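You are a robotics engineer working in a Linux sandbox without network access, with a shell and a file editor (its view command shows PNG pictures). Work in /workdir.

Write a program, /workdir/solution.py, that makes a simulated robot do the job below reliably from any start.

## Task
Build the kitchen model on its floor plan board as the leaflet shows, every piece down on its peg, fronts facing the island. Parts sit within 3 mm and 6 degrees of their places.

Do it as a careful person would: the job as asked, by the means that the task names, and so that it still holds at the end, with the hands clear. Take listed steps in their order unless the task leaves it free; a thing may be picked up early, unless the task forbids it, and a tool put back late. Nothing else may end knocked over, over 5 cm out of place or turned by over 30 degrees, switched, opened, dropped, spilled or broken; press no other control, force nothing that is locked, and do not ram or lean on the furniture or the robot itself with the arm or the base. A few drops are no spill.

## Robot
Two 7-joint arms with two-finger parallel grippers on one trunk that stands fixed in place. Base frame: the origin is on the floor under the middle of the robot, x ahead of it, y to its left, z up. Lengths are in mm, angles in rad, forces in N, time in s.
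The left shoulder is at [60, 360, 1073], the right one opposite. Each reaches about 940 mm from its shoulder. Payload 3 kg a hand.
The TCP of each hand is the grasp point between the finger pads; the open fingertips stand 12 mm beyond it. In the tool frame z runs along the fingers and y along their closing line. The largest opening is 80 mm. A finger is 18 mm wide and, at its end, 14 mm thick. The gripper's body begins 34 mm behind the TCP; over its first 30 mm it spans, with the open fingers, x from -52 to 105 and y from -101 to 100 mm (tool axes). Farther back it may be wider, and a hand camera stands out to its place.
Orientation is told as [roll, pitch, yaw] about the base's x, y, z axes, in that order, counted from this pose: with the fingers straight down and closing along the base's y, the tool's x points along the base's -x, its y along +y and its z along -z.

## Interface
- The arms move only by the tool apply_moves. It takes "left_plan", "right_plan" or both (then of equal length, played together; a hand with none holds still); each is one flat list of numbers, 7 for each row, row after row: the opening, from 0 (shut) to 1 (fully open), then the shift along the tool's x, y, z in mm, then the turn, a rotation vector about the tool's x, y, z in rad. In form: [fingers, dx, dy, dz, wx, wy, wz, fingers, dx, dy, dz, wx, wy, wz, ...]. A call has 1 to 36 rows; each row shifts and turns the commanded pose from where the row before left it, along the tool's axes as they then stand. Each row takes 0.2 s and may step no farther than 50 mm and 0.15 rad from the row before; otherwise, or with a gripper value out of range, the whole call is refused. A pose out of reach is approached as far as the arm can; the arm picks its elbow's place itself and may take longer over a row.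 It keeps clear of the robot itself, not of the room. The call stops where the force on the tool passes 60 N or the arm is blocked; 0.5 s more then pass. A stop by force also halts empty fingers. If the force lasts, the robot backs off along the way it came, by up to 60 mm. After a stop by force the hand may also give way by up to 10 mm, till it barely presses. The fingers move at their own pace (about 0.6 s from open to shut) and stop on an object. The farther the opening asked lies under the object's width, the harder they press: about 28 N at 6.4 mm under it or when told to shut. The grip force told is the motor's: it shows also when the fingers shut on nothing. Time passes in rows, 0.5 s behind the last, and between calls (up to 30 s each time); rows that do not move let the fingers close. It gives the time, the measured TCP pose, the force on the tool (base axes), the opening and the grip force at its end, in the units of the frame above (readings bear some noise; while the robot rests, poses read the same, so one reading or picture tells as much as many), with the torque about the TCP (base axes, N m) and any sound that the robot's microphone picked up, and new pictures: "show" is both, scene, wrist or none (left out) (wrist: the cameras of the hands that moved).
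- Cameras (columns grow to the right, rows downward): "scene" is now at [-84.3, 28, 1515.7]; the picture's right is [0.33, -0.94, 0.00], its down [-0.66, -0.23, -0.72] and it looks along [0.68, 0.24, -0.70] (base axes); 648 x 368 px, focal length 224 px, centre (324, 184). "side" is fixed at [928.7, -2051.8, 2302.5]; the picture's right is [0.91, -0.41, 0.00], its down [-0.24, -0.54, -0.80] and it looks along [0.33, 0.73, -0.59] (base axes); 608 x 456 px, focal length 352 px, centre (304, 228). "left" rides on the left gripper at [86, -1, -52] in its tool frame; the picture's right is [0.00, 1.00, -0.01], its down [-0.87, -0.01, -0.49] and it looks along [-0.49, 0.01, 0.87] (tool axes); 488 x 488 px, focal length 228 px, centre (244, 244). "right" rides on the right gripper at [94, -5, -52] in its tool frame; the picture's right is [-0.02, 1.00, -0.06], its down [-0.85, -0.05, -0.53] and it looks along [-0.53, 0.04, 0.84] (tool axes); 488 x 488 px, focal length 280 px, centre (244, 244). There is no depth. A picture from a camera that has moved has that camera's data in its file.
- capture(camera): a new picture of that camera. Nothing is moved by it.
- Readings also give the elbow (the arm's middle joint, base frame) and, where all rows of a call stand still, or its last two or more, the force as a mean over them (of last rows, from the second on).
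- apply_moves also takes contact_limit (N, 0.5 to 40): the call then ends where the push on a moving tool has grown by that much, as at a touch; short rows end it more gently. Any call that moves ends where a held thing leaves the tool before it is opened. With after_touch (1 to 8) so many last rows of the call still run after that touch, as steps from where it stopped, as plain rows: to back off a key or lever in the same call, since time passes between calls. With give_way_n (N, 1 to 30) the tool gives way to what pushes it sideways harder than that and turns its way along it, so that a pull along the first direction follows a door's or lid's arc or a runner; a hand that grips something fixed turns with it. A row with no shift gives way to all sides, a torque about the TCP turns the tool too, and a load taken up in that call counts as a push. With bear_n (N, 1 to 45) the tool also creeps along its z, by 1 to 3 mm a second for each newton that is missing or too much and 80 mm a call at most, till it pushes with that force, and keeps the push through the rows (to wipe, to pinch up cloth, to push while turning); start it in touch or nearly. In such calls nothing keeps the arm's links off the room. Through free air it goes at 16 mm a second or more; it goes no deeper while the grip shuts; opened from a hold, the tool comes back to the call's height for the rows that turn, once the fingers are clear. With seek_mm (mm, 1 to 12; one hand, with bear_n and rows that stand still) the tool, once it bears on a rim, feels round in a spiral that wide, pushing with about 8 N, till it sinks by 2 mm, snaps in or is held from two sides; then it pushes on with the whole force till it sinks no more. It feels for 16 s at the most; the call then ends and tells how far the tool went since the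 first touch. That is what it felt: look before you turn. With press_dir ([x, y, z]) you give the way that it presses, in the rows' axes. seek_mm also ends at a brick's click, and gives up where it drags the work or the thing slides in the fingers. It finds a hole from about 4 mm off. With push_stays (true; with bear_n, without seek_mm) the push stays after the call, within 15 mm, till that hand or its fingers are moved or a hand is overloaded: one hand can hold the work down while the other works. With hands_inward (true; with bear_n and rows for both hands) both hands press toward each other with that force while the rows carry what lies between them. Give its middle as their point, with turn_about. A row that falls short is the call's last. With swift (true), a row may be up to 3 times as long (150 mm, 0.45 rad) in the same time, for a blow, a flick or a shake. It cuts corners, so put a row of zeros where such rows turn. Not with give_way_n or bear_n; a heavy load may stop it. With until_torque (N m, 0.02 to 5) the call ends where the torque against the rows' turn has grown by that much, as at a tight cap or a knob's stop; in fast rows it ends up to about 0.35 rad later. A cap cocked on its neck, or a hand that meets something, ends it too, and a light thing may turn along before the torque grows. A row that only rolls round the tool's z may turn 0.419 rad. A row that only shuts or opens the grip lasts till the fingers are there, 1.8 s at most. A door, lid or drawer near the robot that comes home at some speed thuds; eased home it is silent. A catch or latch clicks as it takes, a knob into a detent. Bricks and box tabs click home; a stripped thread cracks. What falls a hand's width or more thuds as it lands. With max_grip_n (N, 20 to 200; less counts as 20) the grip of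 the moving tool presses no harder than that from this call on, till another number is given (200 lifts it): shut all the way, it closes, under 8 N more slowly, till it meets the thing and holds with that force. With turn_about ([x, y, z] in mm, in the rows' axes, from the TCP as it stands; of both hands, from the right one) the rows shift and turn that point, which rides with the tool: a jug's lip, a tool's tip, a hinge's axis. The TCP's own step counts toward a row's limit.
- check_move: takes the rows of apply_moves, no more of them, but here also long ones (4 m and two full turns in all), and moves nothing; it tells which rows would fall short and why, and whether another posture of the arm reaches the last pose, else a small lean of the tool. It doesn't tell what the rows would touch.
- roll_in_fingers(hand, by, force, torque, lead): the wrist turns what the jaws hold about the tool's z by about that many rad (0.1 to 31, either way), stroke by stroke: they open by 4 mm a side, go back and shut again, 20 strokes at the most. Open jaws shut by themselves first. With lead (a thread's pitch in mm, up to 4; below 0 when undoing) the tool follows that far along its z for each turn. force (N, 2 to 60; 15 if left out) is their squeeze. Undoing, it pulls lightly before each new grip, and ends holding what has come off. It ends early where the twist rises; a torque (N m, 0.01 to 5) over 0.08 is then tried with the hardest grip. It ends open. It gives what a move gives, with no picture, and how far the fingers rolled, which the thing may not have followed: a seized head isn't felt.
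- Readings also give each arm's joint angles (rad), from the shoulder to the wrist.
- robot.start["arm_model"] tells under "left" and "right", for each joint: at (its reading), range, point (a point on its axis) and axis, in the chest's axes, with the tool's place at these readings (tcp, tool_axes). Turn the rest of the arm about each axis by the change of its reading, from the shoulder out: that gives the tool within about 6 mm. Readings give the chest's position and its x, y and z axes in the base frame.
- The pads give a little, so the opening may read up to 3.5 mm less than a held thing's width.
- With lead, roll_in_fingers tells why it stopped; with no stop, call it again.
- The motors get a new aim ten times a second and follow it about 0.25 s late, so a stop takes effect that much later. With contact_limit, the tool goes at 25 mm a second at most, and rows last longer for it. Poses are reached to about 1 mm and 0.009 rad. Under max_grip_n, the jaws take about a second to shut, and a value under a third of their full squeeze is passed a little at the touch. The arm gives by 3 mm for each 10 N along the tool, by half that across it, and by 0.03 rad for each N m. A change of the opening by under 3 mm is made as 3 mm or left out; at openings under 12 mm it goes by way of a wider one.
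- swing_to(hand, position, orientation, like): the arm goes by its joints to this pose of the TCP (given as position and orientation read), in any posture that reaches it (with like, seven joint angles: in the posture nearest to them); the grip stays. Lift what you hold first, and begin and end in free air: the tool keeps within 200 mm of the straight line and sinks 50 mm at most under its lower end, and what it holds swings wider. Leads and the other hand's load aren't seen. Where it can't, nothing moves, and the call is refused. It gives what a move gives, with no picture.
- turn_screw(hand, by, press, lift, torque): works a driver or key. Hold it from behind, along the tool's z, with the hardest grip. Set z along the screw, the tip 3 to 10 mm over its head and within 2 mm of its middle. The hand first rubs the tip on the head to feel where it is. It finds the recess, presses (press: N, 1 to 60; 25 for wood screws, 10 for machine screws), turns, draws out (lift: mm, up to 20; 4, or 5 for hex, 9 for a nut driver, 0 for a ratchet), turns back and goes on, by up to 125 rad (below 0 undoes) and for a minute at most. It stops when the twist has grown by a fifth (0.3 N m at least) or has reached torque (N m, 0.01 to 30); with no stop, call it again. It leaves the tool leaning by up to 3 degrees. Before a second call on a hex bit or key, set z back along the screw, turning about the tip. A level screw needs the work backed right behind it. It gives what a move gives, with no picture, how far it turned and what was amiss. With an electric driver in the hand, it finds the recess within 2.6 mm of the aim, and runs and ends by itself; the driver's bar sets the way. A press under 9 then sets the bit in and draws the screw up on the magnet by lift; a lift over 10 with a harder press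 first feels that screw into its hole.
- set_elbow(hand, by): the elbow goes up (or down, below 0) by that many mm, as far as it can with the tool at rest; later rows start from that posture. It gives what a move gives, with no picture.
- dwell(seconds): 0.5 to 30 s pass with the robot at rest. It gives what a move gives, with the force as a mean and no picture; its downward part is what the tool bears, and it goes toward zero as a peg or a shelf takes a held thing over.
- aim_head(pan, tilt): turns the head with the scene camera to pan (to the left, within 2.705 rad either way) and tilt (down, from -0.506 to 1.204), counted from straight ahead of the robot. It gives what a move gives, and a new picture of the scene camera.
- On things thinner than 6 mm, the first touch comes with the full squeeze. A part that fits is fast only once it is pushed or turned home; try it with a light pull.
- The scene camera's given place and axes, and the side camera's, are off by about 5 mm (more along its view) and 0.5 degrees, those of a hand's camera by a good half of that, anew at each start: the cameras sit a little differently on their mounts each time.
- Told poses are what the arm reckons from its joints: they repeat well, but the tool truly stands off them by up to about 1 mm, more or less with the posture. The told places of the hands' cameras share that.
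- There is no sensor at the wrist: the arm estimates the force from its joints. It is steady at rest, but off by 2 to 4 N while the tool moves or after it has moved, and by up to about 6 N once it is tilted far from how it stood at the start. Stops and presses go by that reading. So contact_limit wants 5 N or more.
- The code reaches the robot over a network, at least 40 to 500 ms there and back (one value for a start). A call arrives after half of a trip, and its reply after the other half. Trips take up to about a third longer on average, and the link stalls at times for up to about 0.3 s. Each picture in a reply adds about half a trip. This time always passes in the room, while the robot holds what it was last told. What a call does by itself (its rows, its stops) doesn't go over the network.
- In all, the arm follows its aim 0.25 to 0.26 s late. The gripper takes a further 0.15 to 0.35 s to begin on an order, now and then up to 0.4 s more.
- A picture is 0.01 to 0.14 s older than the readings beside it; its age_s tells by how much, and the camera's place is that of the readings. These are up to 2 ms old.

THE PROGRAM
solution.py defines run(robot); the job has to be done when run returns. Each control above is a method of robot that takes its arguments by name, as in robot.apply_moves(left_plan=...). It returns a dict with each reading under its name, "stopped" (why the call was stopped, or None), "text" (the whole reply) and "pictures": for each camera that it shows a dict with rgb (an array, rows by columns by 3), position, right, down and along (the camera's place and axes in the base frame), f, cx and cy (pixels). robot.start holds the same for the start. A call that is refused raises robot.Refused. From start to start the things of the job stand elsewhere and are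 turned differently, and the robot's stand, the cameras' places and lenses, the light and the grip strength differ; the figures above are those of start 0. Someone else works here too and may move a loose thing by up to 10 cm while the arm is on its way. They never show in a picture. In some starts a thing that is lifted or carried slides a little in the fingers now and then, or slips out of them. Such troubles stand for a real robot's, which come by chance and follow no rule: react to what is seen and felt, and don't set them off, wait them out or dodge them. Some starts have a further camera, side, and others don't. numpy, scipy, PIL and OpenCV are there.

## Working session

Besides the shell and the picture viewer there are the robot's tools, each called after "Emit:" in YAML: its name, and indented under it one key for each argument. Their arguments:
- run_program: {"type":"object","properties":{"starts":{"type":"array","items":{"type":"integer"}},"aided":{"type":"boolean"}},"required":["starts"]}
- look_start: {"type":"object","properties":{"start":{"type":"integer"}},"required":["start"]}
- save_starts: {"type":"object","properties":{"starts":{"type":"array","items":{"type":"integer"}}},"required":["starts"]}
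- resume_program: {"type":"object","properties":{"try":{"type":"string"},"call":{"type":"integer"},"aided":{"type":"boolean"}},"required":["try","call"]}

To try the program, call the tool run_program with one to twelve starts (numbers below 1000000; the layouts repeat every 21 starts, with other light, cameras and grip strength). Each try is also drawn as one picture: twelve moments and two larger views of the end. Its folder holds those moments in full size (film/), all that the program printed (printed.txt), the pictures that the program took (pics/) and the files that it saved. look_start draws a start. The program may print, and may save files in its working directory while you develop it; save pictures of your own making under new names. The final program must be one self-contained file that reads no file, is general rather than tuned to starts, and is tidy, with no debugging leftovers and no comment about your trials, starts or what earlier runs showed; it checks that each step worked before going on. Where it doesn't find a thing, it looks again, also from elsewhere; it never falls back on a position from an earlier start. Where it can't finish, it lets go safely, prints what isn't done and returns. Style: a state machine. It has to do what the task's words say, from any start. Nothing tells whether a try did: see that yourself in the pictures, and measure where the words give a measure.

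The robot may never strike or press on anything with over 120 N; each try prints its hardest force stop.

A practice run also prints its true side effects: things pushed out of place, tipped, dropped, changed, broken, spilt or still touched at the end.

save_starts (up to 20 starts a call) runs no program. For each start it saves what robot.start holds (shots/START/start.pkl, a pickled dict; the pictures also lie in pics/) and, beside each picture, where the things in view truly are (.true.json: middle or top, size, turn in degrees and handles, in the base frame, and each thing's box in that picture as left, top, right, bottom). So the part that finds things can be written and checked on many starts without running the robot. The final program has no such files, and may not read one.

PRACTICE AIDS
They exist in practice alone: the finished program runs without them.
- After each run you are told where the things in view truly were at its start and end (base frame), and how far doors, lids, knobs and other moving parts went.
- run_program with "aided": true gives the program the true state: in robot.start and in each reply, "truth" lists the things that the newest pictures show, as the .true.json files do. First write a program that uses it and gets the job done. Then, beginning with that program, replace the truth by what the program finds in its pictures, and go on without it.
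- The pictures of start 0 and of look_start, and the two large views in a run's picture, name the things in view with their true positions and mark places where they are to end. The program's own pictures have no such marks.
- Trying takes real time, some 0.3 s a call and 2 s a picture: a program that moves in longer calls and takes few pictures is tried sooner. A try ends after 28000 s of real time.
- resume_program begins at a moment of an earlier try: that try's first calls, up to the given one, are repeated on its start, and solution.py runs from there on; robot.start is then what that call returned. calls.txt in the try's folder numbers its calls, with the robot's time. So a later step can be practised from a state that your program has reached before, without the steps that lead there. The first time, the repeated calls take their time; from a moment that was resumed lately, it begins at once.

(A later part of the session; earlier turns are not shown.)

```bash
cd /workdir; ls dev; wc -l dev/src/*.py; ls runs | tail -30
```

```text
a.py
base.py
build.sh
collect.py
crops.py
ds.py
dv.py
e.py
ed.py
ev.sh
exp1.py
exp2.py
exp3.py
exp4.py
expbase.py
faces.py
final.py
fitboard.py
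hv.py
ik1.py
lay.py
ld.py
leaf.py
lib.py
mos.py
old_hunt.py
ortho0.py
p2.sh
par.sh
pf.py
rf.sh
rl.py
seg.sh
sm.py
src
src_014
src_017
src_018
src_020
sv.py
t1.py
t10.py
t10b.py
t11.py
t12.py
t13.py
t14.py
t15.py
t16.py
t17.py
t18.py
t19.py
t2.py
t20.py
t21.py
t22.py
t23.py
t24.py
t25.py
t25b.py
t26.py
t27.py
t28.py
t29.py
t3.py
t30.py
t31.py
t4.py
t5.py
t6.py
t7.py
t8.py
t9.py
tp.py
tq.py
tr.py
viz.py
   196 dev/src/00_head.py
    37 dev/src/01_dev.py
   167 dev/src/10_shapes.py
   136 dev/src/15_model.py
   297 dev/src/20_edges.py
   127 dev/src/30_find.py
   203 dev/src/35_hunt.py
   370 dev/src/40_arm.py
   217 dev/src/50_grips.py
   104 dev/src/60_scene.py
   212 dev/src/62_lookout.py
   426 dev/src/65_plan.py
   433 dev/src/70_job.py
  2925 total
016_start5
017_start20
017_start21
017_start22
017_start26
017_start29
017_start34
017_start35
018_start20
018_start21
018_start22
018_start26
018_start29
018_start34
019_start20
019_start21
019_start22
019_start26
019_start29
019_start34
019_start35
020_start42
020_start43
020_start44
020_start45
020_start46
020_start47
020_start48
020_start49
020_start50
```

```bash
cd /workdir/dev; cat src/70_job.py
```

```text
# ---------------------------------------------------------------- the job

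OVERVIEWS = (   # rounds of places to look for the board from, for each arm: x, y, heading and lean
    (((380, 330, 0, 0.15), (520, 330, -0.7, 0)), ((380, -100, 0, 0.15), (560, -120, 0.7, 0))),
    (((600, 250, 0, -0.3), (420, 300, -1.4, 0)), ((600, -100, 0, -0.3), (420, -150, 1.4, 0))))
OVERVIEW_HEIGHT = 1140.0
CALIBRATION_REACHES = (7, 6, 5, 5, 5, 4, 4, 3, 3, 2, 1.5, 1.5)
SLIDE_FORCES = (7, 11, 15)
MOST_TROUBLES, MOST_MOVES, MOST_PRESSES, MOST_INSPECTIONS = 10, 80, 9, 3


class Job:
    """The state machine. Each state is the method of its name, which gives the next state."""

    def __init__(self, robot):
        self.robot = robot
        self.arms = [Arm(robot, hand) for hand in HANDS]
        self.scene = self.lookout = self.planner = None
        self.move = None
        self.held = None        # the pose of the held piece in the tool frame
        self.leads = []         # places near which something has to be looked for
        self.unproven = set()   # pieces whose fronts haven't been seen
        self.shifted = set()    # pieces that have been set down elsewhere, so that they can be seen anew
        self.troubles = collections.Counter()
        self.moves = self.slides = self.second_looks = self.inspections = 0
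        self.approved = False

    def run(self):
        state = State.OVERVIEW
        while state:
            log(f"== {state.name} t={max(a.reply['t'] for a in self.arms)}")  #DEV
            if max(a.reply['t'] for a in self.arms) > CAP: state = State.FINISH  #DEV
            try:
                state = getattr(self, state.name.lower())()
            except Exception as trouble:
                if not isinstance(trouble, Trouble): import traceback; log("CRASH", traceback.format_exc())  #DEV
                state = self.after(trouble, state)

    def after(self, trouble, state):
        """The state to go on with after a trouble."""
        print(f"{state.name.lower()}: {trouble}")
        log("TROUBLE", state.name, trouble)  #DEV
        step = self.scene and self.scene.next_piece()
        self.troubles[step] += 1
        if state is State.FINISH:
            return None
        return State.RECOVER if self.planner and self.troubles[step] < MOST_TROUBLES else State.FINISH

    def overview(self):
        shots = []
        for arm in self.arms:
            raised = shifted(arm.aim, (OVERVIEW_HEIGHT - arm.aim[2, 3]) * UP)
            arm.move([raised, pose((380, arm.side * 330, OVERVIEW_HEIGHT), FINGERS_DOWN)], opening=FULL_GAP)
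        for places in OVERVIEWS:
            for arm, views in zip(self.arms, places):
                for x, y, heading, lean in views:
                    view = pose((x, y, OVERVIEW_HEIGHT), rot_z(heading) @ rot([0, lean, 0]) @ FINGERS_DOWN)
                    arm.follow(arm.sweep(arm.aim, view, 45))
                    shots.append(arm.shoot())
                    record(None, shots[-1])  #DEV
            merit, board, scale = find_board(shots)
            log("overview", merit, six(board), scale)  #DEV
            if merit > 0.3:
                self.scene = Scene(find_table(shots, board), board, scale)
                self.lookout = Lookout(self.scene, self.arms)
                return State.CALIBRATE
        raise Trouble("the floor plan board isn't to be seen")

    def calibrate(self):
        scene, shots = self.scene, []
        for _ in range(2):
            shots += [shot for arm in self.arms[::-1] for shot in self.lookout.look_at_board(arm)]
            board, scale = fit_board(shots, scene.board, scene.scale, (8, 6, 4))
            if agreement(shots, BOARD.scaled(scale), board, slack=3)[0] < 0.4:
                _, board, scale = find_board(shots)
            board, scale = fit_board(shots, board, scale, CALIBRATION_REACHES, [arm.mount for arm in self.arms])
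            log("calibrated", agreement(shots, BOARD.scaled(scale), board), six(board), scale, [a.mount for a in self.arms])  #DEV
            if agreement(shots, BOARD.scaled(scale), board, slack=2)[0] > 0.55:
                scene.measure(board, scale)
                self.planner = Planner(scene, self.arms)
                return State.SEARCH
        raise Trouble("the close pictures don't show the board")

    def search(self):
        scene, lookout = self.scene, self.lookout
        places = self.leads + [scene.middle(name) for name in lookout.doubts if name in scene.poses]
        shots = lookout.look_over(places or None) or lookout.look_over()
        if not places:
            scene.leaflet = find_leaflet(shots, scene.table)
        lookout.review(places, shots)
        self.leads, lookout.doubts, fallen = [], set(), bool(places)
        for rounds_left in (3, 2, 1, 0):
            found = lookout.find(shots, fallen)
            unsure = [name for name in found if name in ORDER and not lookout.certain(name, shots)]
            missing = [name for name in ORDER if name not in scene.poses]
            log("found", found, "unsure", unsure, "missing", missing)  #DEV
            if not (rounds_left and unsure + missing):
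                break
            shots += lookout.look_around(unsure, 2 + len(unsure)) if unsure else []
            shots += lookout.look_over() if missing else []
            fallen |= bool(missing) and rounds_left < 3
            for family in FAMILIES:
                for name in set(family) & set(found) if set(family) & set(unsure + missing) else ():
                    scene.forget(name)
        self.unproven -= set(found)
        self.unproven |= {name for name in found if name in unsure or not upright(scene.poses[name])}
        compare(scene, found)  #DEV
        return State.CHOOSE

    def choose(self):
        name = self.scene.next_piece()
        if self.lookout.doubts or self.leads:
            return State.SEARCH
        if self.moves >= MOST_MOVES:
            return State.FINISH
        self.move = None
        if name is None:
            self.move = self.planner.put_back() if self.troubles[None] < 2 else None
            self.moves += 1
            return State.REACH if self.move else State.INSPECT
        if name not in self.scene.poses:
            raise Trouble(f"the {name} isn't to be seen")
        self.move = self.planner.next_move(name in self.unproven and name not in self.shifted)
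        if not self.move:
            self.leads.append(self.scene.middle(name))
            raise Trouble(f"no hand can get the {name} to its peg")
        self.moves += 1
        return State.REACH

    def reach(self):
        arm = self.move.arm
        self.lookout.make_way_for(arm)
        arm.opening = self.move.opening
        arm.travel(self.planner.way_in(self.move))
        self.sight()
        return State.SEARCH if self.lookout.doubts else self.move.action

    def sight(self, shifts=((0, 0, 0),)):
        """Looks at the piece to be taken, which may be off by one of the shifts, and corrects the move by what is seen."""
        scene, move, name = self.scene, self.move, self.move.name
        shot, before = self.lookout.shoot(move.arm), scene.poses[name]
        shape, screens = scene.kit[name], scene.screens(name)
        spread = [2, 2, 0, 0, 0, 0.05 * (turns_alike(name) < 3 or not upright(before))]
        fits = [fit_pose([shot], shape, shifted(before, shift), screens, spread, (8, 5, 3, 1.5)) for shift in shifts]
        scene.poses[name] = max(fits, key=lambda fit: merit_of([shot], shape, fit, screens))
        change = scene.poses[name] @ inv(before)
        move.stroke = [(change @ tool, gap) for tool, gap in move.stroke]
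        self.lookout.check(shot)
        log("sight", name, six(inv(before) @ scene.poses[name]), "tool", six(inv(move.entry) @ move.arm.tool)); compare(scene, [name])  #DEV

    def go_down(self, height):
        """Brings the hand to that height above the move's entry, and sees that the piece is still there."""
        scene, move, arm, name = self.scene, self.move, self.move.arm, self.move.name
        body = arm.body(move.opening)
        depth = scene.boxes(name).top() - body.at(move.entry).bottom()
        close = arm.within_reach(shifted(move.entry, (depth + 10) * UP))
        arm.travel(Journey(close, body, scene.things() + scene.top(), move.tools), 30)
        arm.move([shifted(move.entry, height * UP)], 5, contact_limit=8)
        self.sight()
        if name in self.lookout.doubts:
            raise Trouble(f"the {name} isn't at the fingers")
        arm.home_in(shifted(move.entry, height * UP), np.zeros(3), 1.0)

    def touch_down(self):
        """Lowers the fingers till they bear."""
        move, arm = self.move, self.move.arm
        arm.follow([shifted(arm.aim, (move.entry[2, 3] - arm.tool[2, 3] - 5) * UP)], 2, rest=0, contact_limit=5)
        log("stroke touch", bool(arm.stopped), (arm.tool - move.entry)[:3, 3], arm.force); self.lookout.shoot(arm)  #DEV

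    def slide(self):
        scene, move, arm = self.scene, self.move, self.move.arm
        self.go_down(scene.boxes("wall").top() + 4 - arm.body(move.opening).at(move.entry).bottom())
        self.touch_down()
        if not self.slides:
            scene.rest_place = scene.poses.get("rest")
        self.planner.setbacks.append((arm.hand, move.tool, 1.5))
        arm.wipe(shifted(arm.aim, -1.5 * UP) @ inv(move.entry) @ move.tools, SLIDE_FORCES[self.slides % len(SLIDE_FORCES)])
        self.slides += 1
        log("stroke wiped", six(inv(move.tool) @ arm.tool), arm.force, "want", apply(move.way[-1], self.scene.kit["wall"].middle), np.degrees(yaw_of(move.way[-1]))); self.lookout.shoot(arm)  #DEV
        arm.move([shifted(arm.aim, 12 * UP)], 3)
        self.withdraw(arm)
        self.leads.append(move.tool[:3, 3])
        self.lose("wall")
        return State.SEARCH

    def shove(self):
        scene, arm, way = self.scene, self.move.arm, self.scene.table[:3, 1]
        self.go_down(0)
        ahead = (self.move.tool - arm.tool)[:3, 3] @ way
        arm.move([shifted(arm.aim, max(ahead - 30, 0) * way)], 5, rest=0, contact_limit=15)
        if arm.follow([shifted(arm.aim, 42 * way)], 2, rest=0, contact_limit=9):
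            raise Trouble("the wall hasn't met the room's wall")
        log("stroke push", (arm.tool - self.move.tool)[:3, 3] @ way + 14, arm.force); self.lookout.shoot(arm)  #DEV
        finger, middle = np.sign(arm.tool[2, 1]), scene.middle("wall")
        ahead = (apply(arm.tool, (0, -finger * FULL_GAP / 2, 12)) - middle) @ way + scene.kit["wall"].size[0] / 2
        scene.poses["wall"] = scene.berth(middle + ahead * way, scene.poses["wall"][:3, 2])
        self.move = self.planner.scoop(scene.poses["wall"], finger)[0]
        arm.move([shifted(arm.aim, -6 * way)], 3)
        return State.SCOOP

    def scoop(self):
        move, arm = self.move, self.move.arm
        self.sight(np.outer(range(-24, 25, 6), self.scene.table[:3, 0]))
        if "wall" in self.lookout.doubts:
            raise Trouble("the wall isn't at the fingers")
        arm.home_in(shifted(move.entry, SHOVE_HEIGHT * UP), np.zeros(3), 0.7)
        self.touch_down()
        arm.move([shifted(arm.aim, 0.4 * UP)])
        self.take()
        arm.move([shifted(arm.aim, -50 * self.scene.table[:3, 1])], 8)
        move.target = self.planner.refuge(move, self.held)
        return State.CARRY

    def grasp(self):
        self.go_down(0)
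        self.take()
        return State.CARRY

    def take(self):
        """Runs the move's stroke, shuts the fingers and lifts the piece."""
        move, arm, name = self.move, self.move.arm, self.move.name
        offset = arm.aim @ inv(move.entry)
        for gap, part in itertools.groupby(move.stroke[1:], key=lambda step: step[1]):
            tools = [offset @ tool for tool, _ in part]
            if not arm.follow(tools, 4, turn=0.05, opening=gap, contact_limit=25):
                if "left the tool" not in str(arm.stopped):
                    raise Trouble(f"the fingers don't get round the {name}")
                arm.move(tools[-1:], 4, turn=0.05, contact_limit=25)
            log("stroke", gap, True, arm.gap, arm.force); self.lookout.shoot(arm)  #DEV
        arm.move([], opening=0, rest=5)
        log("closed", arm.gap, move.width, arm.force)  #DEV
        if abs(arm.gap + 1 - move.width) > (3 if name in ORDER else 7):
            raise Trouble(f"the fingers haven't got the {name} squarely")
        self.held = pinched(inv(arm.tool) @ move.tool) @ inv(move.grip)
        self.second_looks = 0
        arm.move([self.planner.lift(move, self.held, arm.aim)], 8)

    def holding(self):
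        return self.held is not None and self.move.arm.gap > 2.5

    def check_hold(self):
        if self.move.arm.gap < self.move.width - 6:
            self.move.width = self.move.arm.gap
            self.unproven.add(self.move.name)
            raise Trouble(f"the {self.move.name} has slipped " + ("in" if self.holding() else "out of") + " the fingers")

    def goal(self):
        return self.planner.goal(self.move, self.held)

    def carry(self):
        move = self.move
        move.arm.travel(self.planner.way_over(move, self.held, True), 30)
        self.take_aim(True)
        if move.target is not None:
            return State.SET_DOWN
        move.arm.travel(self.planner.way_over(move, self.held, False), 10, contact_limit=9)
        return State.SEAT if self.take_aim() else State.CARRY

    def take_aim(self, high=False):
        """Looks at the held piece and at its target. Tells whether to go on: a slide is measured from higher up."""
        scene, move, arm, name = self.scene, self.move, self.move.arm, self.move.name
        self.check_hold()
        scene.poses[name] = arm.tool @ self.held
        shot = self.lookout.shoot(arm)
        slid = fit_slide(shot, scene.kit[name], self.held, scene.screens(name), move.tool)
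        if slid is not None: log("slid", "HL"[not high], six(slid @ inv(self.held))[[0, 2, 4]].round(1))  #DEV
        if slid is not None and high:
            self.held = slid
            scene.poses[name] = arm.tool @ slid
        elif slid is not None and self.second_looks < 2:
            self.second_looks += 1
            return False
        if move.target is None:
            self.lookout.fit_base(name, shot)
        self.lookout.check(shot, name)
        compare(scene, [name, CARRIERS.get(name, "board")])  #DEV
        if self.lookout.doubts & {"board", CARRIERS.get(name)} and move.target is None:
            raise Trouble(f"the peg of the {name} isn't where it was")
        if move.target is None and not self.planner.has_room(move, self.goal()):
            raise Trouble(f"the {name} has slid too far in the fingers")
        return True

    def press(self, goal, limit):
        """Lowers the held piece till it bears; gives its height above the goal."""
        arm = self.move.arm
        arm.follow([shifted(arm.aim, (goal[2, 3] - arm.tool[2, 3] - 3 - limit / 3) * UP)], 2, rest=0, contact_limit=limit)
        log("press", six(inv(goal) @ arm.tool), arm.force, arm.stopped)  #DEV
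        self.check_hold()
        return arm.tool[2, 3] - goal[2, 3]

    def seat(self):
        arm, name, misses = self.move.arm, self.move.name, []
        peg = peg_height(name) * self.scene.scale
        for _ in range(MOST_PRESSES):
            goal, foot = self.goal(), self.held[:3, 3]
            hover = shifted(goal, next_offset(goal[:3, 1], misses) + (peg + 3) * UP)
            arm.move([arm.correction(hover)], 4, rest=0, contact_limit=9)
            arm.home_in(hover, foot, 0.6)
            tried = apply(arm.tool, foot) - apply(goal, foot)
            height = self.press(goal, 6)
            if 1.2 < height < peg + 1.5:
                height = self.press(goal, 16)
            log("tried", name, goal[:3, :3].T @ (tried * [1, 1, 0]), height)  #DEV
            if height < 2.8:
                return State.RELEASE
            misses.append((tried, height < peg - 1))
            arm.move([shifted(arm.aim, max(peg + 4 - height, 3) * UP)], 4)
            if height > peg + 2.5 and len(misses) > 1:
                break
            if not self.take_aim():
                return State.CARRY
        raise Trouble(f"the {name} doesn't go down on its peg")

    def set_down(self):
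        move, goal = self.move, self.goal()
        move.arm.follow([shifted(goal, (move.arm.aim - goal)[2, 3] * UP), shifted(goal, 6 * UP)], 6, rest=0, contact_limit=8)
        if self.press(goal, 6) > 3 and self.press(goal, 9) > self.planner.sag(move, self.held, goal) + 3:
            self.leads.append(move.target[:3, 3])
            raise Trouble(f"something is under the {move.name}")
        return State.RELEASE

    def release(self):
        scene, move, arm, name = self.scene, self.move, self.move.arm, self.move.name
        goal = self.goal() @ self.held
        scene.poses[name] = shifted(goal, ((arm.tool @ self.held)[:3, 3] - goal[:3, 3]) * [1, 1, 0])
        self.let_go(self.planner.opening(name, arm, arm.tool, move.width))
        shot = self.lookout.shoot(arm)
        spread = [1, 1, 0, 0, 0, 0.03 * (turns_alike(name) < 3)]
        scene.poses[name] = fit_pose([shot], scene.kit[name], scene.poses[name], scene.screens(name), spread)
        self.lookout.confirmed.pop(name, None)
        self.lookout.check(shot)
        log("released", name, six(inv(goal) @ scene.poses[name])); compare(scene, [name])  #DEV
        if move.target is None:
            scene.poses[name] = scene.poses[name] @ inv(move.turn)
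            scene.seated.append(name)
            if not scene.sits(name, scene.poses[name], 2.8):
                self.lookout.doubts.add(name)
        elif name in self.unproven:
            self.shifted.add(name)
            self.lose(name)
        self.withdraw(arm)
        return State.CHOOSE

    def let_go(self, opening):
        """Opens the fingers and lifts them off the piece."""
        arm, self.held = self.move.arm, None
        arm.follow([], opening=opening)
        top = self.scene.boxes(self.move.name).top()
        arm.move([shifted(arm.aim, max(10, top + 20 - arm.body(opening).at(arm.tool).bottom()) * UP)], 10)

    def withdraw(self, arm):
        """Lifts the hand above all that stands on the table."""
        rise = self.scene.rise_to_clear(arm.body(arm.opening).at(arm.tool))
        if rise > 0:
            arm.move([arm.within_reach(shifted(arm.aim, rise * UP))], 30, rest=0)

    def lose(self, name):
        """Forgets a piece, so that it is looked for where it was last."""
        self.leads.append(self.scene.middle(name))
        self.scene.forget(name)

    def recover(self):
        move, scene = self.move, self.scene
        if move and self.held is not None:
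            scene.poses[move.name] = move.arm.tool @ self.held
            if self.holding():
                self.planner.setbacks.append((move.arm.hand, self.goal(), 5.0))
                move.arm.follow([shifted(move.arm.aim, 15 * UP)], 8)
                move.target = self.planner.refuge(move, self.held)
                return State.CARRY
            self.held = None
            self.lose(move.name)
        elif move and move.name in scene.poses:
            self.planner.setbacks.append((move.arm.hand, move.tool, 5.0))
            self.lose(move.name)
            move.arm.follow([], opening=max(move.opening, move.arm.opening))
        self.move = None
        for arm in self.arms:
            self.withdraw(arm)
        return State.SEARCH

    def inspect(self):
        scene = self.scene
        self.inspections += 1
        shots = self.lookout.look_around(ORDER, 7)
        self.lookout.review([scene.middle(name) for name in ORDER], shots)
        self.approved = scene.next_piece() is None
        compare(scene, ORDER)  #DEV
        if self.approved or self.inspections >= MOST_INSPECTIONS:
            return State.FINISH
        self.leads += [scene.seat(name)[:3, 3] for name in ORDER if name not in scene.poses]
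        return State.CHOOSE

    def finish(self):
        undone = [name for name in ORDER if not self.scene or name not in self.scene.seated]
        print("Not on their pegs: " + ", ".join(undone) if undone else
              "The model is built." if self.approved else "The model is built, but not looked over.")
        if self.holding():
            arm = self.move.arm
            drop = self.planner.load(self.move, self.held).at(arm.tool).bottom() - self.scene.floor + 3
            arm.follow([shifted(arm.aim, -drop * UP)], 3, contact_limit=6)
            self.scene.poses[self.move.name] = arm.tool @ self.held
            self.let_go(self.move.width + FINGER_PLAY)
        for arm in self.arms if self.lookout else ():
            self.withdraw(arm)
            self.lookout.park(arm)


def pinched(offset):
    """What is left of a piece's offset in the tool frame once the pads have squared it."""
    return pose(offset[:3, 3] * [1, 0, 1], rot(rotvec(offset[:3, :3]) * [0, 1, 0]))


def next_offset(closing, misses):
    """The level offset at which the peg most likely is; it is surest along the closing line.

    Each miss is an offset, and whether the piece sank as far as the peg's chamfer there.
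    """
    grid = level_grid((-5, -5), (5.1, 5.1), 0.25, 0)
    along = grid @ unit(closing * [1, 1, 0])
    odds = np.exp(-0.5 * (np.sum(grid ** 2, 2) / 2.0 ** 2 + along ** 2 / 1.8 ** 2))
    for miss, chamfer in misses:
        distance = np.linalg.norm(grid[..., :2] - miss[:2], axis=2)
        odds *= ramp(distance, 0.8, 1.9) * (1 - 0.8 * ramp(distance, 2.4, 3.2) * chamfer)
    return grid.reshape(-1, 3)[ndimage.gaussian_filter(odds, 2.5).argmax()]


def run(robot):
    robot = spy(robot)  #DEV
    Job(robot).run()
    report()  #DEV
```

```bash
cd /workdir/dev; cat src/60_scene.py src/62_lookout.py
```

```text
# ---------------------------------------------------------------- what is where

class Scene:
    """The table, the board and the pieces, as last seen."""

    def __init__(self, table, board, scale):
        self.table, self.poses, self.seated = table, {}, []
        self.rest_place = None      # where the wall's rest stood before the wall was drawn off it
        self.measure(board, scale)

    def measure(self, board, scale):
        """Takes the table's height and the kit's size from the board."""
        self.poses["board"], self.scale, self.kit, self.floor = board, scale, kit_at(scale), board[2, 3]
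        self.table = shifted(self.table, (self.floor - self.table[2, 3]) * UP)
        self.leaflet = self.table @ shifted(LEAFLET_PLACE, (-20, 55, 0))

    @property
    def board(self):
        return self.poses["board"]

    def loose(self):
        return [name for name in ORDER if name in self.poses and name not in self.seated]

    def next_piece(self):
        return next((name for name in ORDER if name not in self.seated), None)

    def unseat(self, name):
        """Takes a piece, and what it carries, off the list of the seated ones."""
        self.seated = [other for other in self.seated if other != name]
        for other in self.riders(name):
            self.unseat(other)

    def forget(self, name):
        self.unseat(name)
        self.poses.pop(name, None)

    def riders(self, name):
        return [other for other in self.seated if CARRIERS.get(other, "board") == name]

    def update(self, name, T):
        """Gives a thing a new pose; what is seated on it goes along."""
        for other in self.riders(name):
            self.update(other, T @ inv(self.poses[name]) @ self.poses[other])
        self.poses[name] = T

    def sits(self, name, T, play):
        """Whether a piece at that pose, give or take that level play, is down on its peg."""
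        offset, turns = inv(self.seat(name)) @ T, turns_alike(name)
        return (np.hypot(*offset[:2, 3]) < play and abs(offset[2, 3]) < 3 and offset[2, 2] > np.cos(0.1)
                and (turns > 2 or abs(wrap(yaw_of(offset) * turns)) < play / 28 * turns))

    def seat(self, name):
        """Where a piece belongs, going by the thing that carries it."""
        if name == "rest":
            return self.rest_place
        base = CARRIERS[name] if CARRIERS.get(name) in self.seated else "board"
        own = inv(SEATS.get(base, np.eye(4))) @ SEATS[name]
        return self.poses[base] @ pose(own[:3, 3] * self.scale, own[:3, :3])

    def boxes(self, name, T=None):
        return self.kit[name].boxes.at(self.poses[name] if T is None else T)

    def middle(self, name):
        return apply(self.poses[name], self.kit[name].middle)

    def pieces(self, *without):
        return Boxes.union(self.boxes(name) for name in self.poses if name not in ("board", *without))

    def screens(self, *without):
        """What can hide a piece from a camera."""
        return self.pieces(*without) + LEAFLET.at(self.leaflet)

    def things(self, *without):
        """All that stands on or around the table."""
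        return ROOM.at(self.table) + LEAFLET.grown(6).at(self.leaflet) + self.boxes("board") + self.pieces(*without)

    def to_backstop(self, boxes):
        """How far the boxes are from the room's wall."""
        return BACKSTOP - boxes.at(inv(self.table)).corners()[..., 1].max()

    def berth(self, point, ahead, slope=SLOPE):
        """The pose of the wall on its face at that point, with its sides along the room's wall."""
        along = self.table[:3, 0] * np.sign(self.table[:3, 0] @ ahead)
        return self.kit["wall"].resting(lying(along, slope), point * [1, 1, 0] + self.floor * UP)

    def top(self, height=0.0):
        """The table top, with a layer of that height on it."""
        x, y = np.array(TABLE_SIZE) / 2
        return Boxes.spanning((-x, x, -y, y, -40, height)).at(self.table)

    def headroom(self):
        """What an empty hand keeps clear of until it has looked: all that a piece could fill."""
        return self.top((TALL + 8) * self.scale)

    def rise_to_clear(self, boxes):
        """How far the boxes have to rise to be well above all pieces."""
        return self.headroom().top() + 15 - boxes.bottom()

    def floor_at(self, points, margin=0.0):
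        """The height of the table or the board, taken wider by a margin, under the points."""
        inside = np.abs(apply(inv(self.board), points)[..., :2]) < self.kit["board"].size[:2] / 2 + margin
        return self.floor + inside.all(-1) * BOARD_TOP * self.scale


# ---------------------------------------------------------------- looking

class Lookout:
    """Takes pictures with the hands' cameras and keeps the scene up to date by them."""

    def __init__(self, scene, arms):
        self.scene, self.arms = scene, arms
        self.chance = np.random.default_rng(0)
        self.doubts = set()     # things that a picture didn't show where they should be
        self.confirmed = {}     # how often each thing was doubted and then found unmoved

    def park(self, arm):
        """Takes an arm home, if need be by way of a place before its shoulder."""
        body, obstacles = arm.body(arm.opening), self.scene.things() + self.scene.top()
        for x, y, z in ((0, 0, 0), (150, 150, -200), (0, 0, 0), (120, 0, -250), (0, 0, 0), (280, 250, -250)):
            if apart(arm.aim, arm.home)[0] < 5:
                return
            with contextlib.suppress(NoWay):
                arm.travel(Journey(shifted(arm.home, (x, -arm.side * y, z)), body, obstacles))
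        arm.travel(Journey(arm.home, body, obstacles))

    def make_way_for(self, arm):
        self.park(self.arms[arm is self.arms[0]])

    def shoot(self, arm):
        shot = arm.shoot().balance(self.scene.table, self.scene.screens() + self.scene.boxes("board")[:1])
        record(self.scene, shot)  #DEV
        return shot

    def check(self, shot, *without):
        """What the shot should show, and doesn't, falls under doubt."""
        scene = self.scene
        for name in set(scene.poses) - set(without):
            shape, T, screens = scene.kit[name], scene.poses[name], scene.screens(name)
            if np.linalg.norm(shot.eye - T[:3, 3]) < 350 and share_in_view(shot, shape, T, screens) > 0.45:
                share, due = agreement([shot], shape, T, screens, slack_of(shot, scene.middle(name)), True)
                tones = ramp(skin_likeness([shot], shape, T, screens), 0.1, 0.5)
                presence = (share * due + 3) / (due + 4) * (0.55 + 0.45 * tones)
                if presence < 0.6: log("  presence", name, presence, due, share_in_view(shot, shape, T, screens))  #DEV
                if presence < (0.17 if name in scene.seated else 0.36) - 0.1 * self.confirmed.get(name, 0):
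                    log("doubt", name, presence)  #DEV
                    self.doubts.add(name)

    def fit_base(self, name, shot):
        """Fits the board and the thing that has the piece's peg anew, by a shot from above that peg."""
        scene = self.scene
        for base in filter(None, ("board", CARRIERS.get(name))):
            T = fit_pose([shot], scene.kit[base], scene.poses[base], scene.screens(base), [1, 1, 0, 0, 0, 0.01],
                         (6, 4, 2.5, 1.5), pose(scene.seat(name)[:3, 3]))
            log("base", base, six(inv(scene.seat(name)) @ T @ inv(scene.poses[base]) @ scene.seat(name)), agreement([shot], scene.kit[base], T, scene.screens(base)))  #DEV
            share, due = agreement([shot], scene.kit[base], T, scene.screens(base), 1.5)
            if share > 0.4 and due > (60 if base == "board" else 15):
                scene.update(base, T)

    def look(self, points, ways, count, near, arms=None):
        """Takes up to that many shots that show the points, each from about its way and that near."""
        room, screens, shots = self.scene.things() + self.scene.headroom(), self.scene.screens(), []
        views = [(arm, tool) for arm in arms or self.arms for tool in arm.viewpoints(self.chance, points, ways, near, room)]
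        worth = np.zeros((len(views) + 1, len(points)))
        for row, (arm, tool) in zip(worth, views):
            shot = arm.preview(tool)
            rays = shot.eye - points
            row[:] = (np.minimum(1, near / np.linalg.norm(rays, axis=1)) ** 3 * ramp(np.sum(unit(rays) * ways, 1), 0.6, 0.9)
                      * (1 - apart(arm.aim, tool)[0] / 5000 - apart(arm.aim, tool)[1] / 40))
            row[row > 0.05] *= shot.sees(points[row > 0.05], screens, 25)
        seen = np.full(len(points), 0.05)
        for _ in range(3):
            chosen = best_cover(worth, seen, count - len(shots))
            for arm in sorted(self.arms, key=lambda arm: arm.aim[2, 3]):
                todo = [i for i in chosen if views[i][0] is arm]
                while todo:
                    i = min(todo, key=lambda i: len(arm.sweep(arm.aim, views[i][1])))
                    todo.remove(i)
                    if self.visit(*views[i]):
                        shots.append(self.shoot(arm))
                        seen = np.maximum(seen, worth[i])
                    worth[i] = 0
        log("look", len(views), len(shots), seen.mean())  #DEV
        return shots

    def visit(self, arm, tool):
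        try:
            self.make_way_for(arm)
            arm.opening = FULL_GAP
            arm.travel(Journey(tool, arm.body(FULL_GAP), self.scene.things() + self.scene.headroom()))
        except NoWay as trouble:
            log("visit", trouble, six(tool))  #DEV
            return False
        return True

    def look_at_board(self, arm):
        """Shots of the board from all round, to calibrate that hand's camera by."""
        corners = apply(self.scene.board, lifted(rectangle(170, 130), BOARD_TOP + 8))
        ways = unit(lifted(circle(0.9, sides=6), 1))
        return self.look(np.repeat(corners, len(ways), 0), np.tile(ways, (4, 1)), 6, 280, [arm])

    def look_over(self, places=None, radius=140.0):
        """Shots of the table, or only of its parts round some places, from all sides."""
        scene, half = self.scene, np.array(TABLE_SIZE) / 2
        cells = apply(scene.table, level_grid(15 - half, half, 57, 0)).reshape(-1, 3)
        cells = cells[np.any(apply(inv(scene.leaflet), cells)[:, :2] * [-1, 1] > -50, 1)]
        if places is not None:
            distances = np.linalg.norm(cells[:, None, :2] - np.array(places)[:, :2], axis=2).min(1)
            cells = cells[distances < radius + distances.min()]
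        points = np.repeat(np.concatenate([cells + 25 * UP, cells + 95 * UP]), 4, 0)
        ways = np.tile(unit(QUARTERS @ rot_z(np.pi / 4) + 1.2 * UP), (2 * len(cells), 1))
        return self.look(points, ways, 4 + len(cells) // 8, 300)

    def look_around(self, names, count):
        """Close shots of the pieces' sides."""
        scene, points, ways = self.scene, [], []
        for name in names:
            R, size = scene.poses[name][:3, :3], scene.kit[name].size
            for axis, side in itertools.product(np.argsort(np.abs(R[2]))[:2], (-1, 1)):
                points.append(scene.middle(name) + side * R[:, axis] * (size[axis] / 2 + 3))
                ways.append(unit(side * R[:, axis] + UP))
        return self.look(np.array(points), np.array(ways), count, 210)

    def certain(self, name, shots):
        """Whether the shots show a piece well enough to tell which one it is and where its front is."""
        scene = self.scene
        shape, T, screens = scene.kit[name], scene.poses[name], scene.screens(name)
        best = best_shots(shots, shape, T, screens)
        merit, views = merit_of(best, shape, T, screens), sum(share_in_view(shot, shape, T, screens) for shot in best)
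        likeness, in_view = front_likeness(shots, shape, T, screens)
        log("  certain?", name, six(T), merit, likeness, in_view)  #DEV
        if merit < (0.55 if name == "wall" else 0.35) or views < 1.5:
            return False
        if shape.marks is None or likeness * np.sqrt(in_view) > 0.38:
            return True
        others = [fit for _, fit in settle(shots, name, shape, T, screens) if apart(fit, T)[1] > 0.5]
        return in_view < 0.3 and shape.size[2] > 2 * shape.size[1] and all(
            front_missing(shots, shape, fit, screens) for fit in others)

    def review_board(self, shots):
        """Fits the board, with all that is seated, anew; looks for it afresh if the shots don't show it there."""
        scene, screens = self.scene, self.scene.screens(*self.scene.seated)
        model = scene.kit["board"].bearing((scene.kit[name], inv(scene.board) @ scene.poses[name]) for name in scene.seated)

        def fitted(guess):
            T = fit_pose(shots, model, guess, screens, [10, 10, 0, 0, 0, 0.05], (8, 6, 4, 2.5, 1.5))
            return *agreement(shots, model, T, screens, 2.0, True), T

        share, expected, T = fitted(scene.board)
        if expected > 200 and share < 0.55:
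            share, expected, T = max((fitted(guess_board(shot, scene.floor)[1]) for shot in shots), key=lambda fit: fit[0])
        log("  review board", share, expected, six(inv(scene.board) @ T))  #DEV
        self.confirm("board", apart(scene.board, T)[0] < 2)
        if expected > 200 and share >= 0.55:
            scene.update("board", T)

    def confirm(self, name, unmoved):
        self.confirmed[name] = unmoved * (self.confirmed.get(name, 0) + (name in self.doubts))

    def review(self, places, shots):
        """Fits the things near the places anew; pieces that the shots don't show there are forgotten."""
        scene = self.scene
        self.review_board(shots)
        near = [name for name in PIECES if name in scene.poses
                and any(np.linalg.norm((scene.middle(name) - place)[:2]) < 130 for place in places)]
        for name in near:
            shape, before, screens = scene.kit[name], scene.poses[name], scene.screens(name)
            merit, T = refit(best_shots(shots, shape, before, screens), name, shape, before, screens)
            log("  review", name, merit, six(inv(before) @ T), name in scene.seated and six(inv(scene.seat(name)) @ T))  #DEV
            if front_missing(shots, shape, T, screens) and merit > 0.3:
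                log("front missing", name, front_likeness(shots, shape, T, screens))  #DEV
                scene.forget(name)
            elif merit > 0.3:
                scene.poses[name] = T
                if name in scene.seated and not scene.sits(name, T, 4.5):
                    scene.unseat(name)
            elif name not in scene.seated or skin_likeness(shots, shape, before, screens) < 0.45:
                scene.forget(name)
            self.confirm(name, name in scene.poses and apart(before, T)[0] < 2)

    def ways_to_rest(self, name, fallen):
        """Orientations and heights at which to look for a piece."""
        floor = self.scene.floor
        ways = [(np.eye(3), floor)]
        if fallen:
            ways = list(itertools.product(standing_turns(name), (floor, floor + (BOARD_TOP + 2) * self.scene.scale)))
        if name == "wall":
            ways += [(np.eye(3), floor + 9.5)] + [(rot([np.radians(roll), 0, 0]), floor) for roll in (78, 88, 98)]
        return ways

    def find(self, shots, fallen):
        """Looks in the shots for the pieces that the scene lacks; gives the names of those that are found."""
        scene, found = self.scene, []
        search = Search(shots, scene)
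        for family in FAMILIES:
            names = [name for name in family if name not in scene.poses]
            for name, (_, T) in search.find(names, lambda name: self.ways_to_rest(name, fallen)).items():
                scene.poses[name] = T
                found.append(name)
        for name in found:
            shape, screens = scene.kit[name], scene.screens(name)
            T = settle(shots, name, shape, scene.poses[name], screens)[0][1]
            scene.poses[name] = refit(best_shots(shots, shape, T, screens), name, shape, T, screens)[1]
        return found


def best_cover(worth, seen, count):
    """Picks up to that many rows of worth, each time the one that adds most to what is seen."""
    chosen = []
    for _ in range(count):
        gains = np.maximum(worth - seen, 0).sum(1)
        if gains.max() > 0.1:
            chosen.append(gains.argmax())
            seen = np.maximum(seen, worth[chosen[-1]])
    return chosen
```

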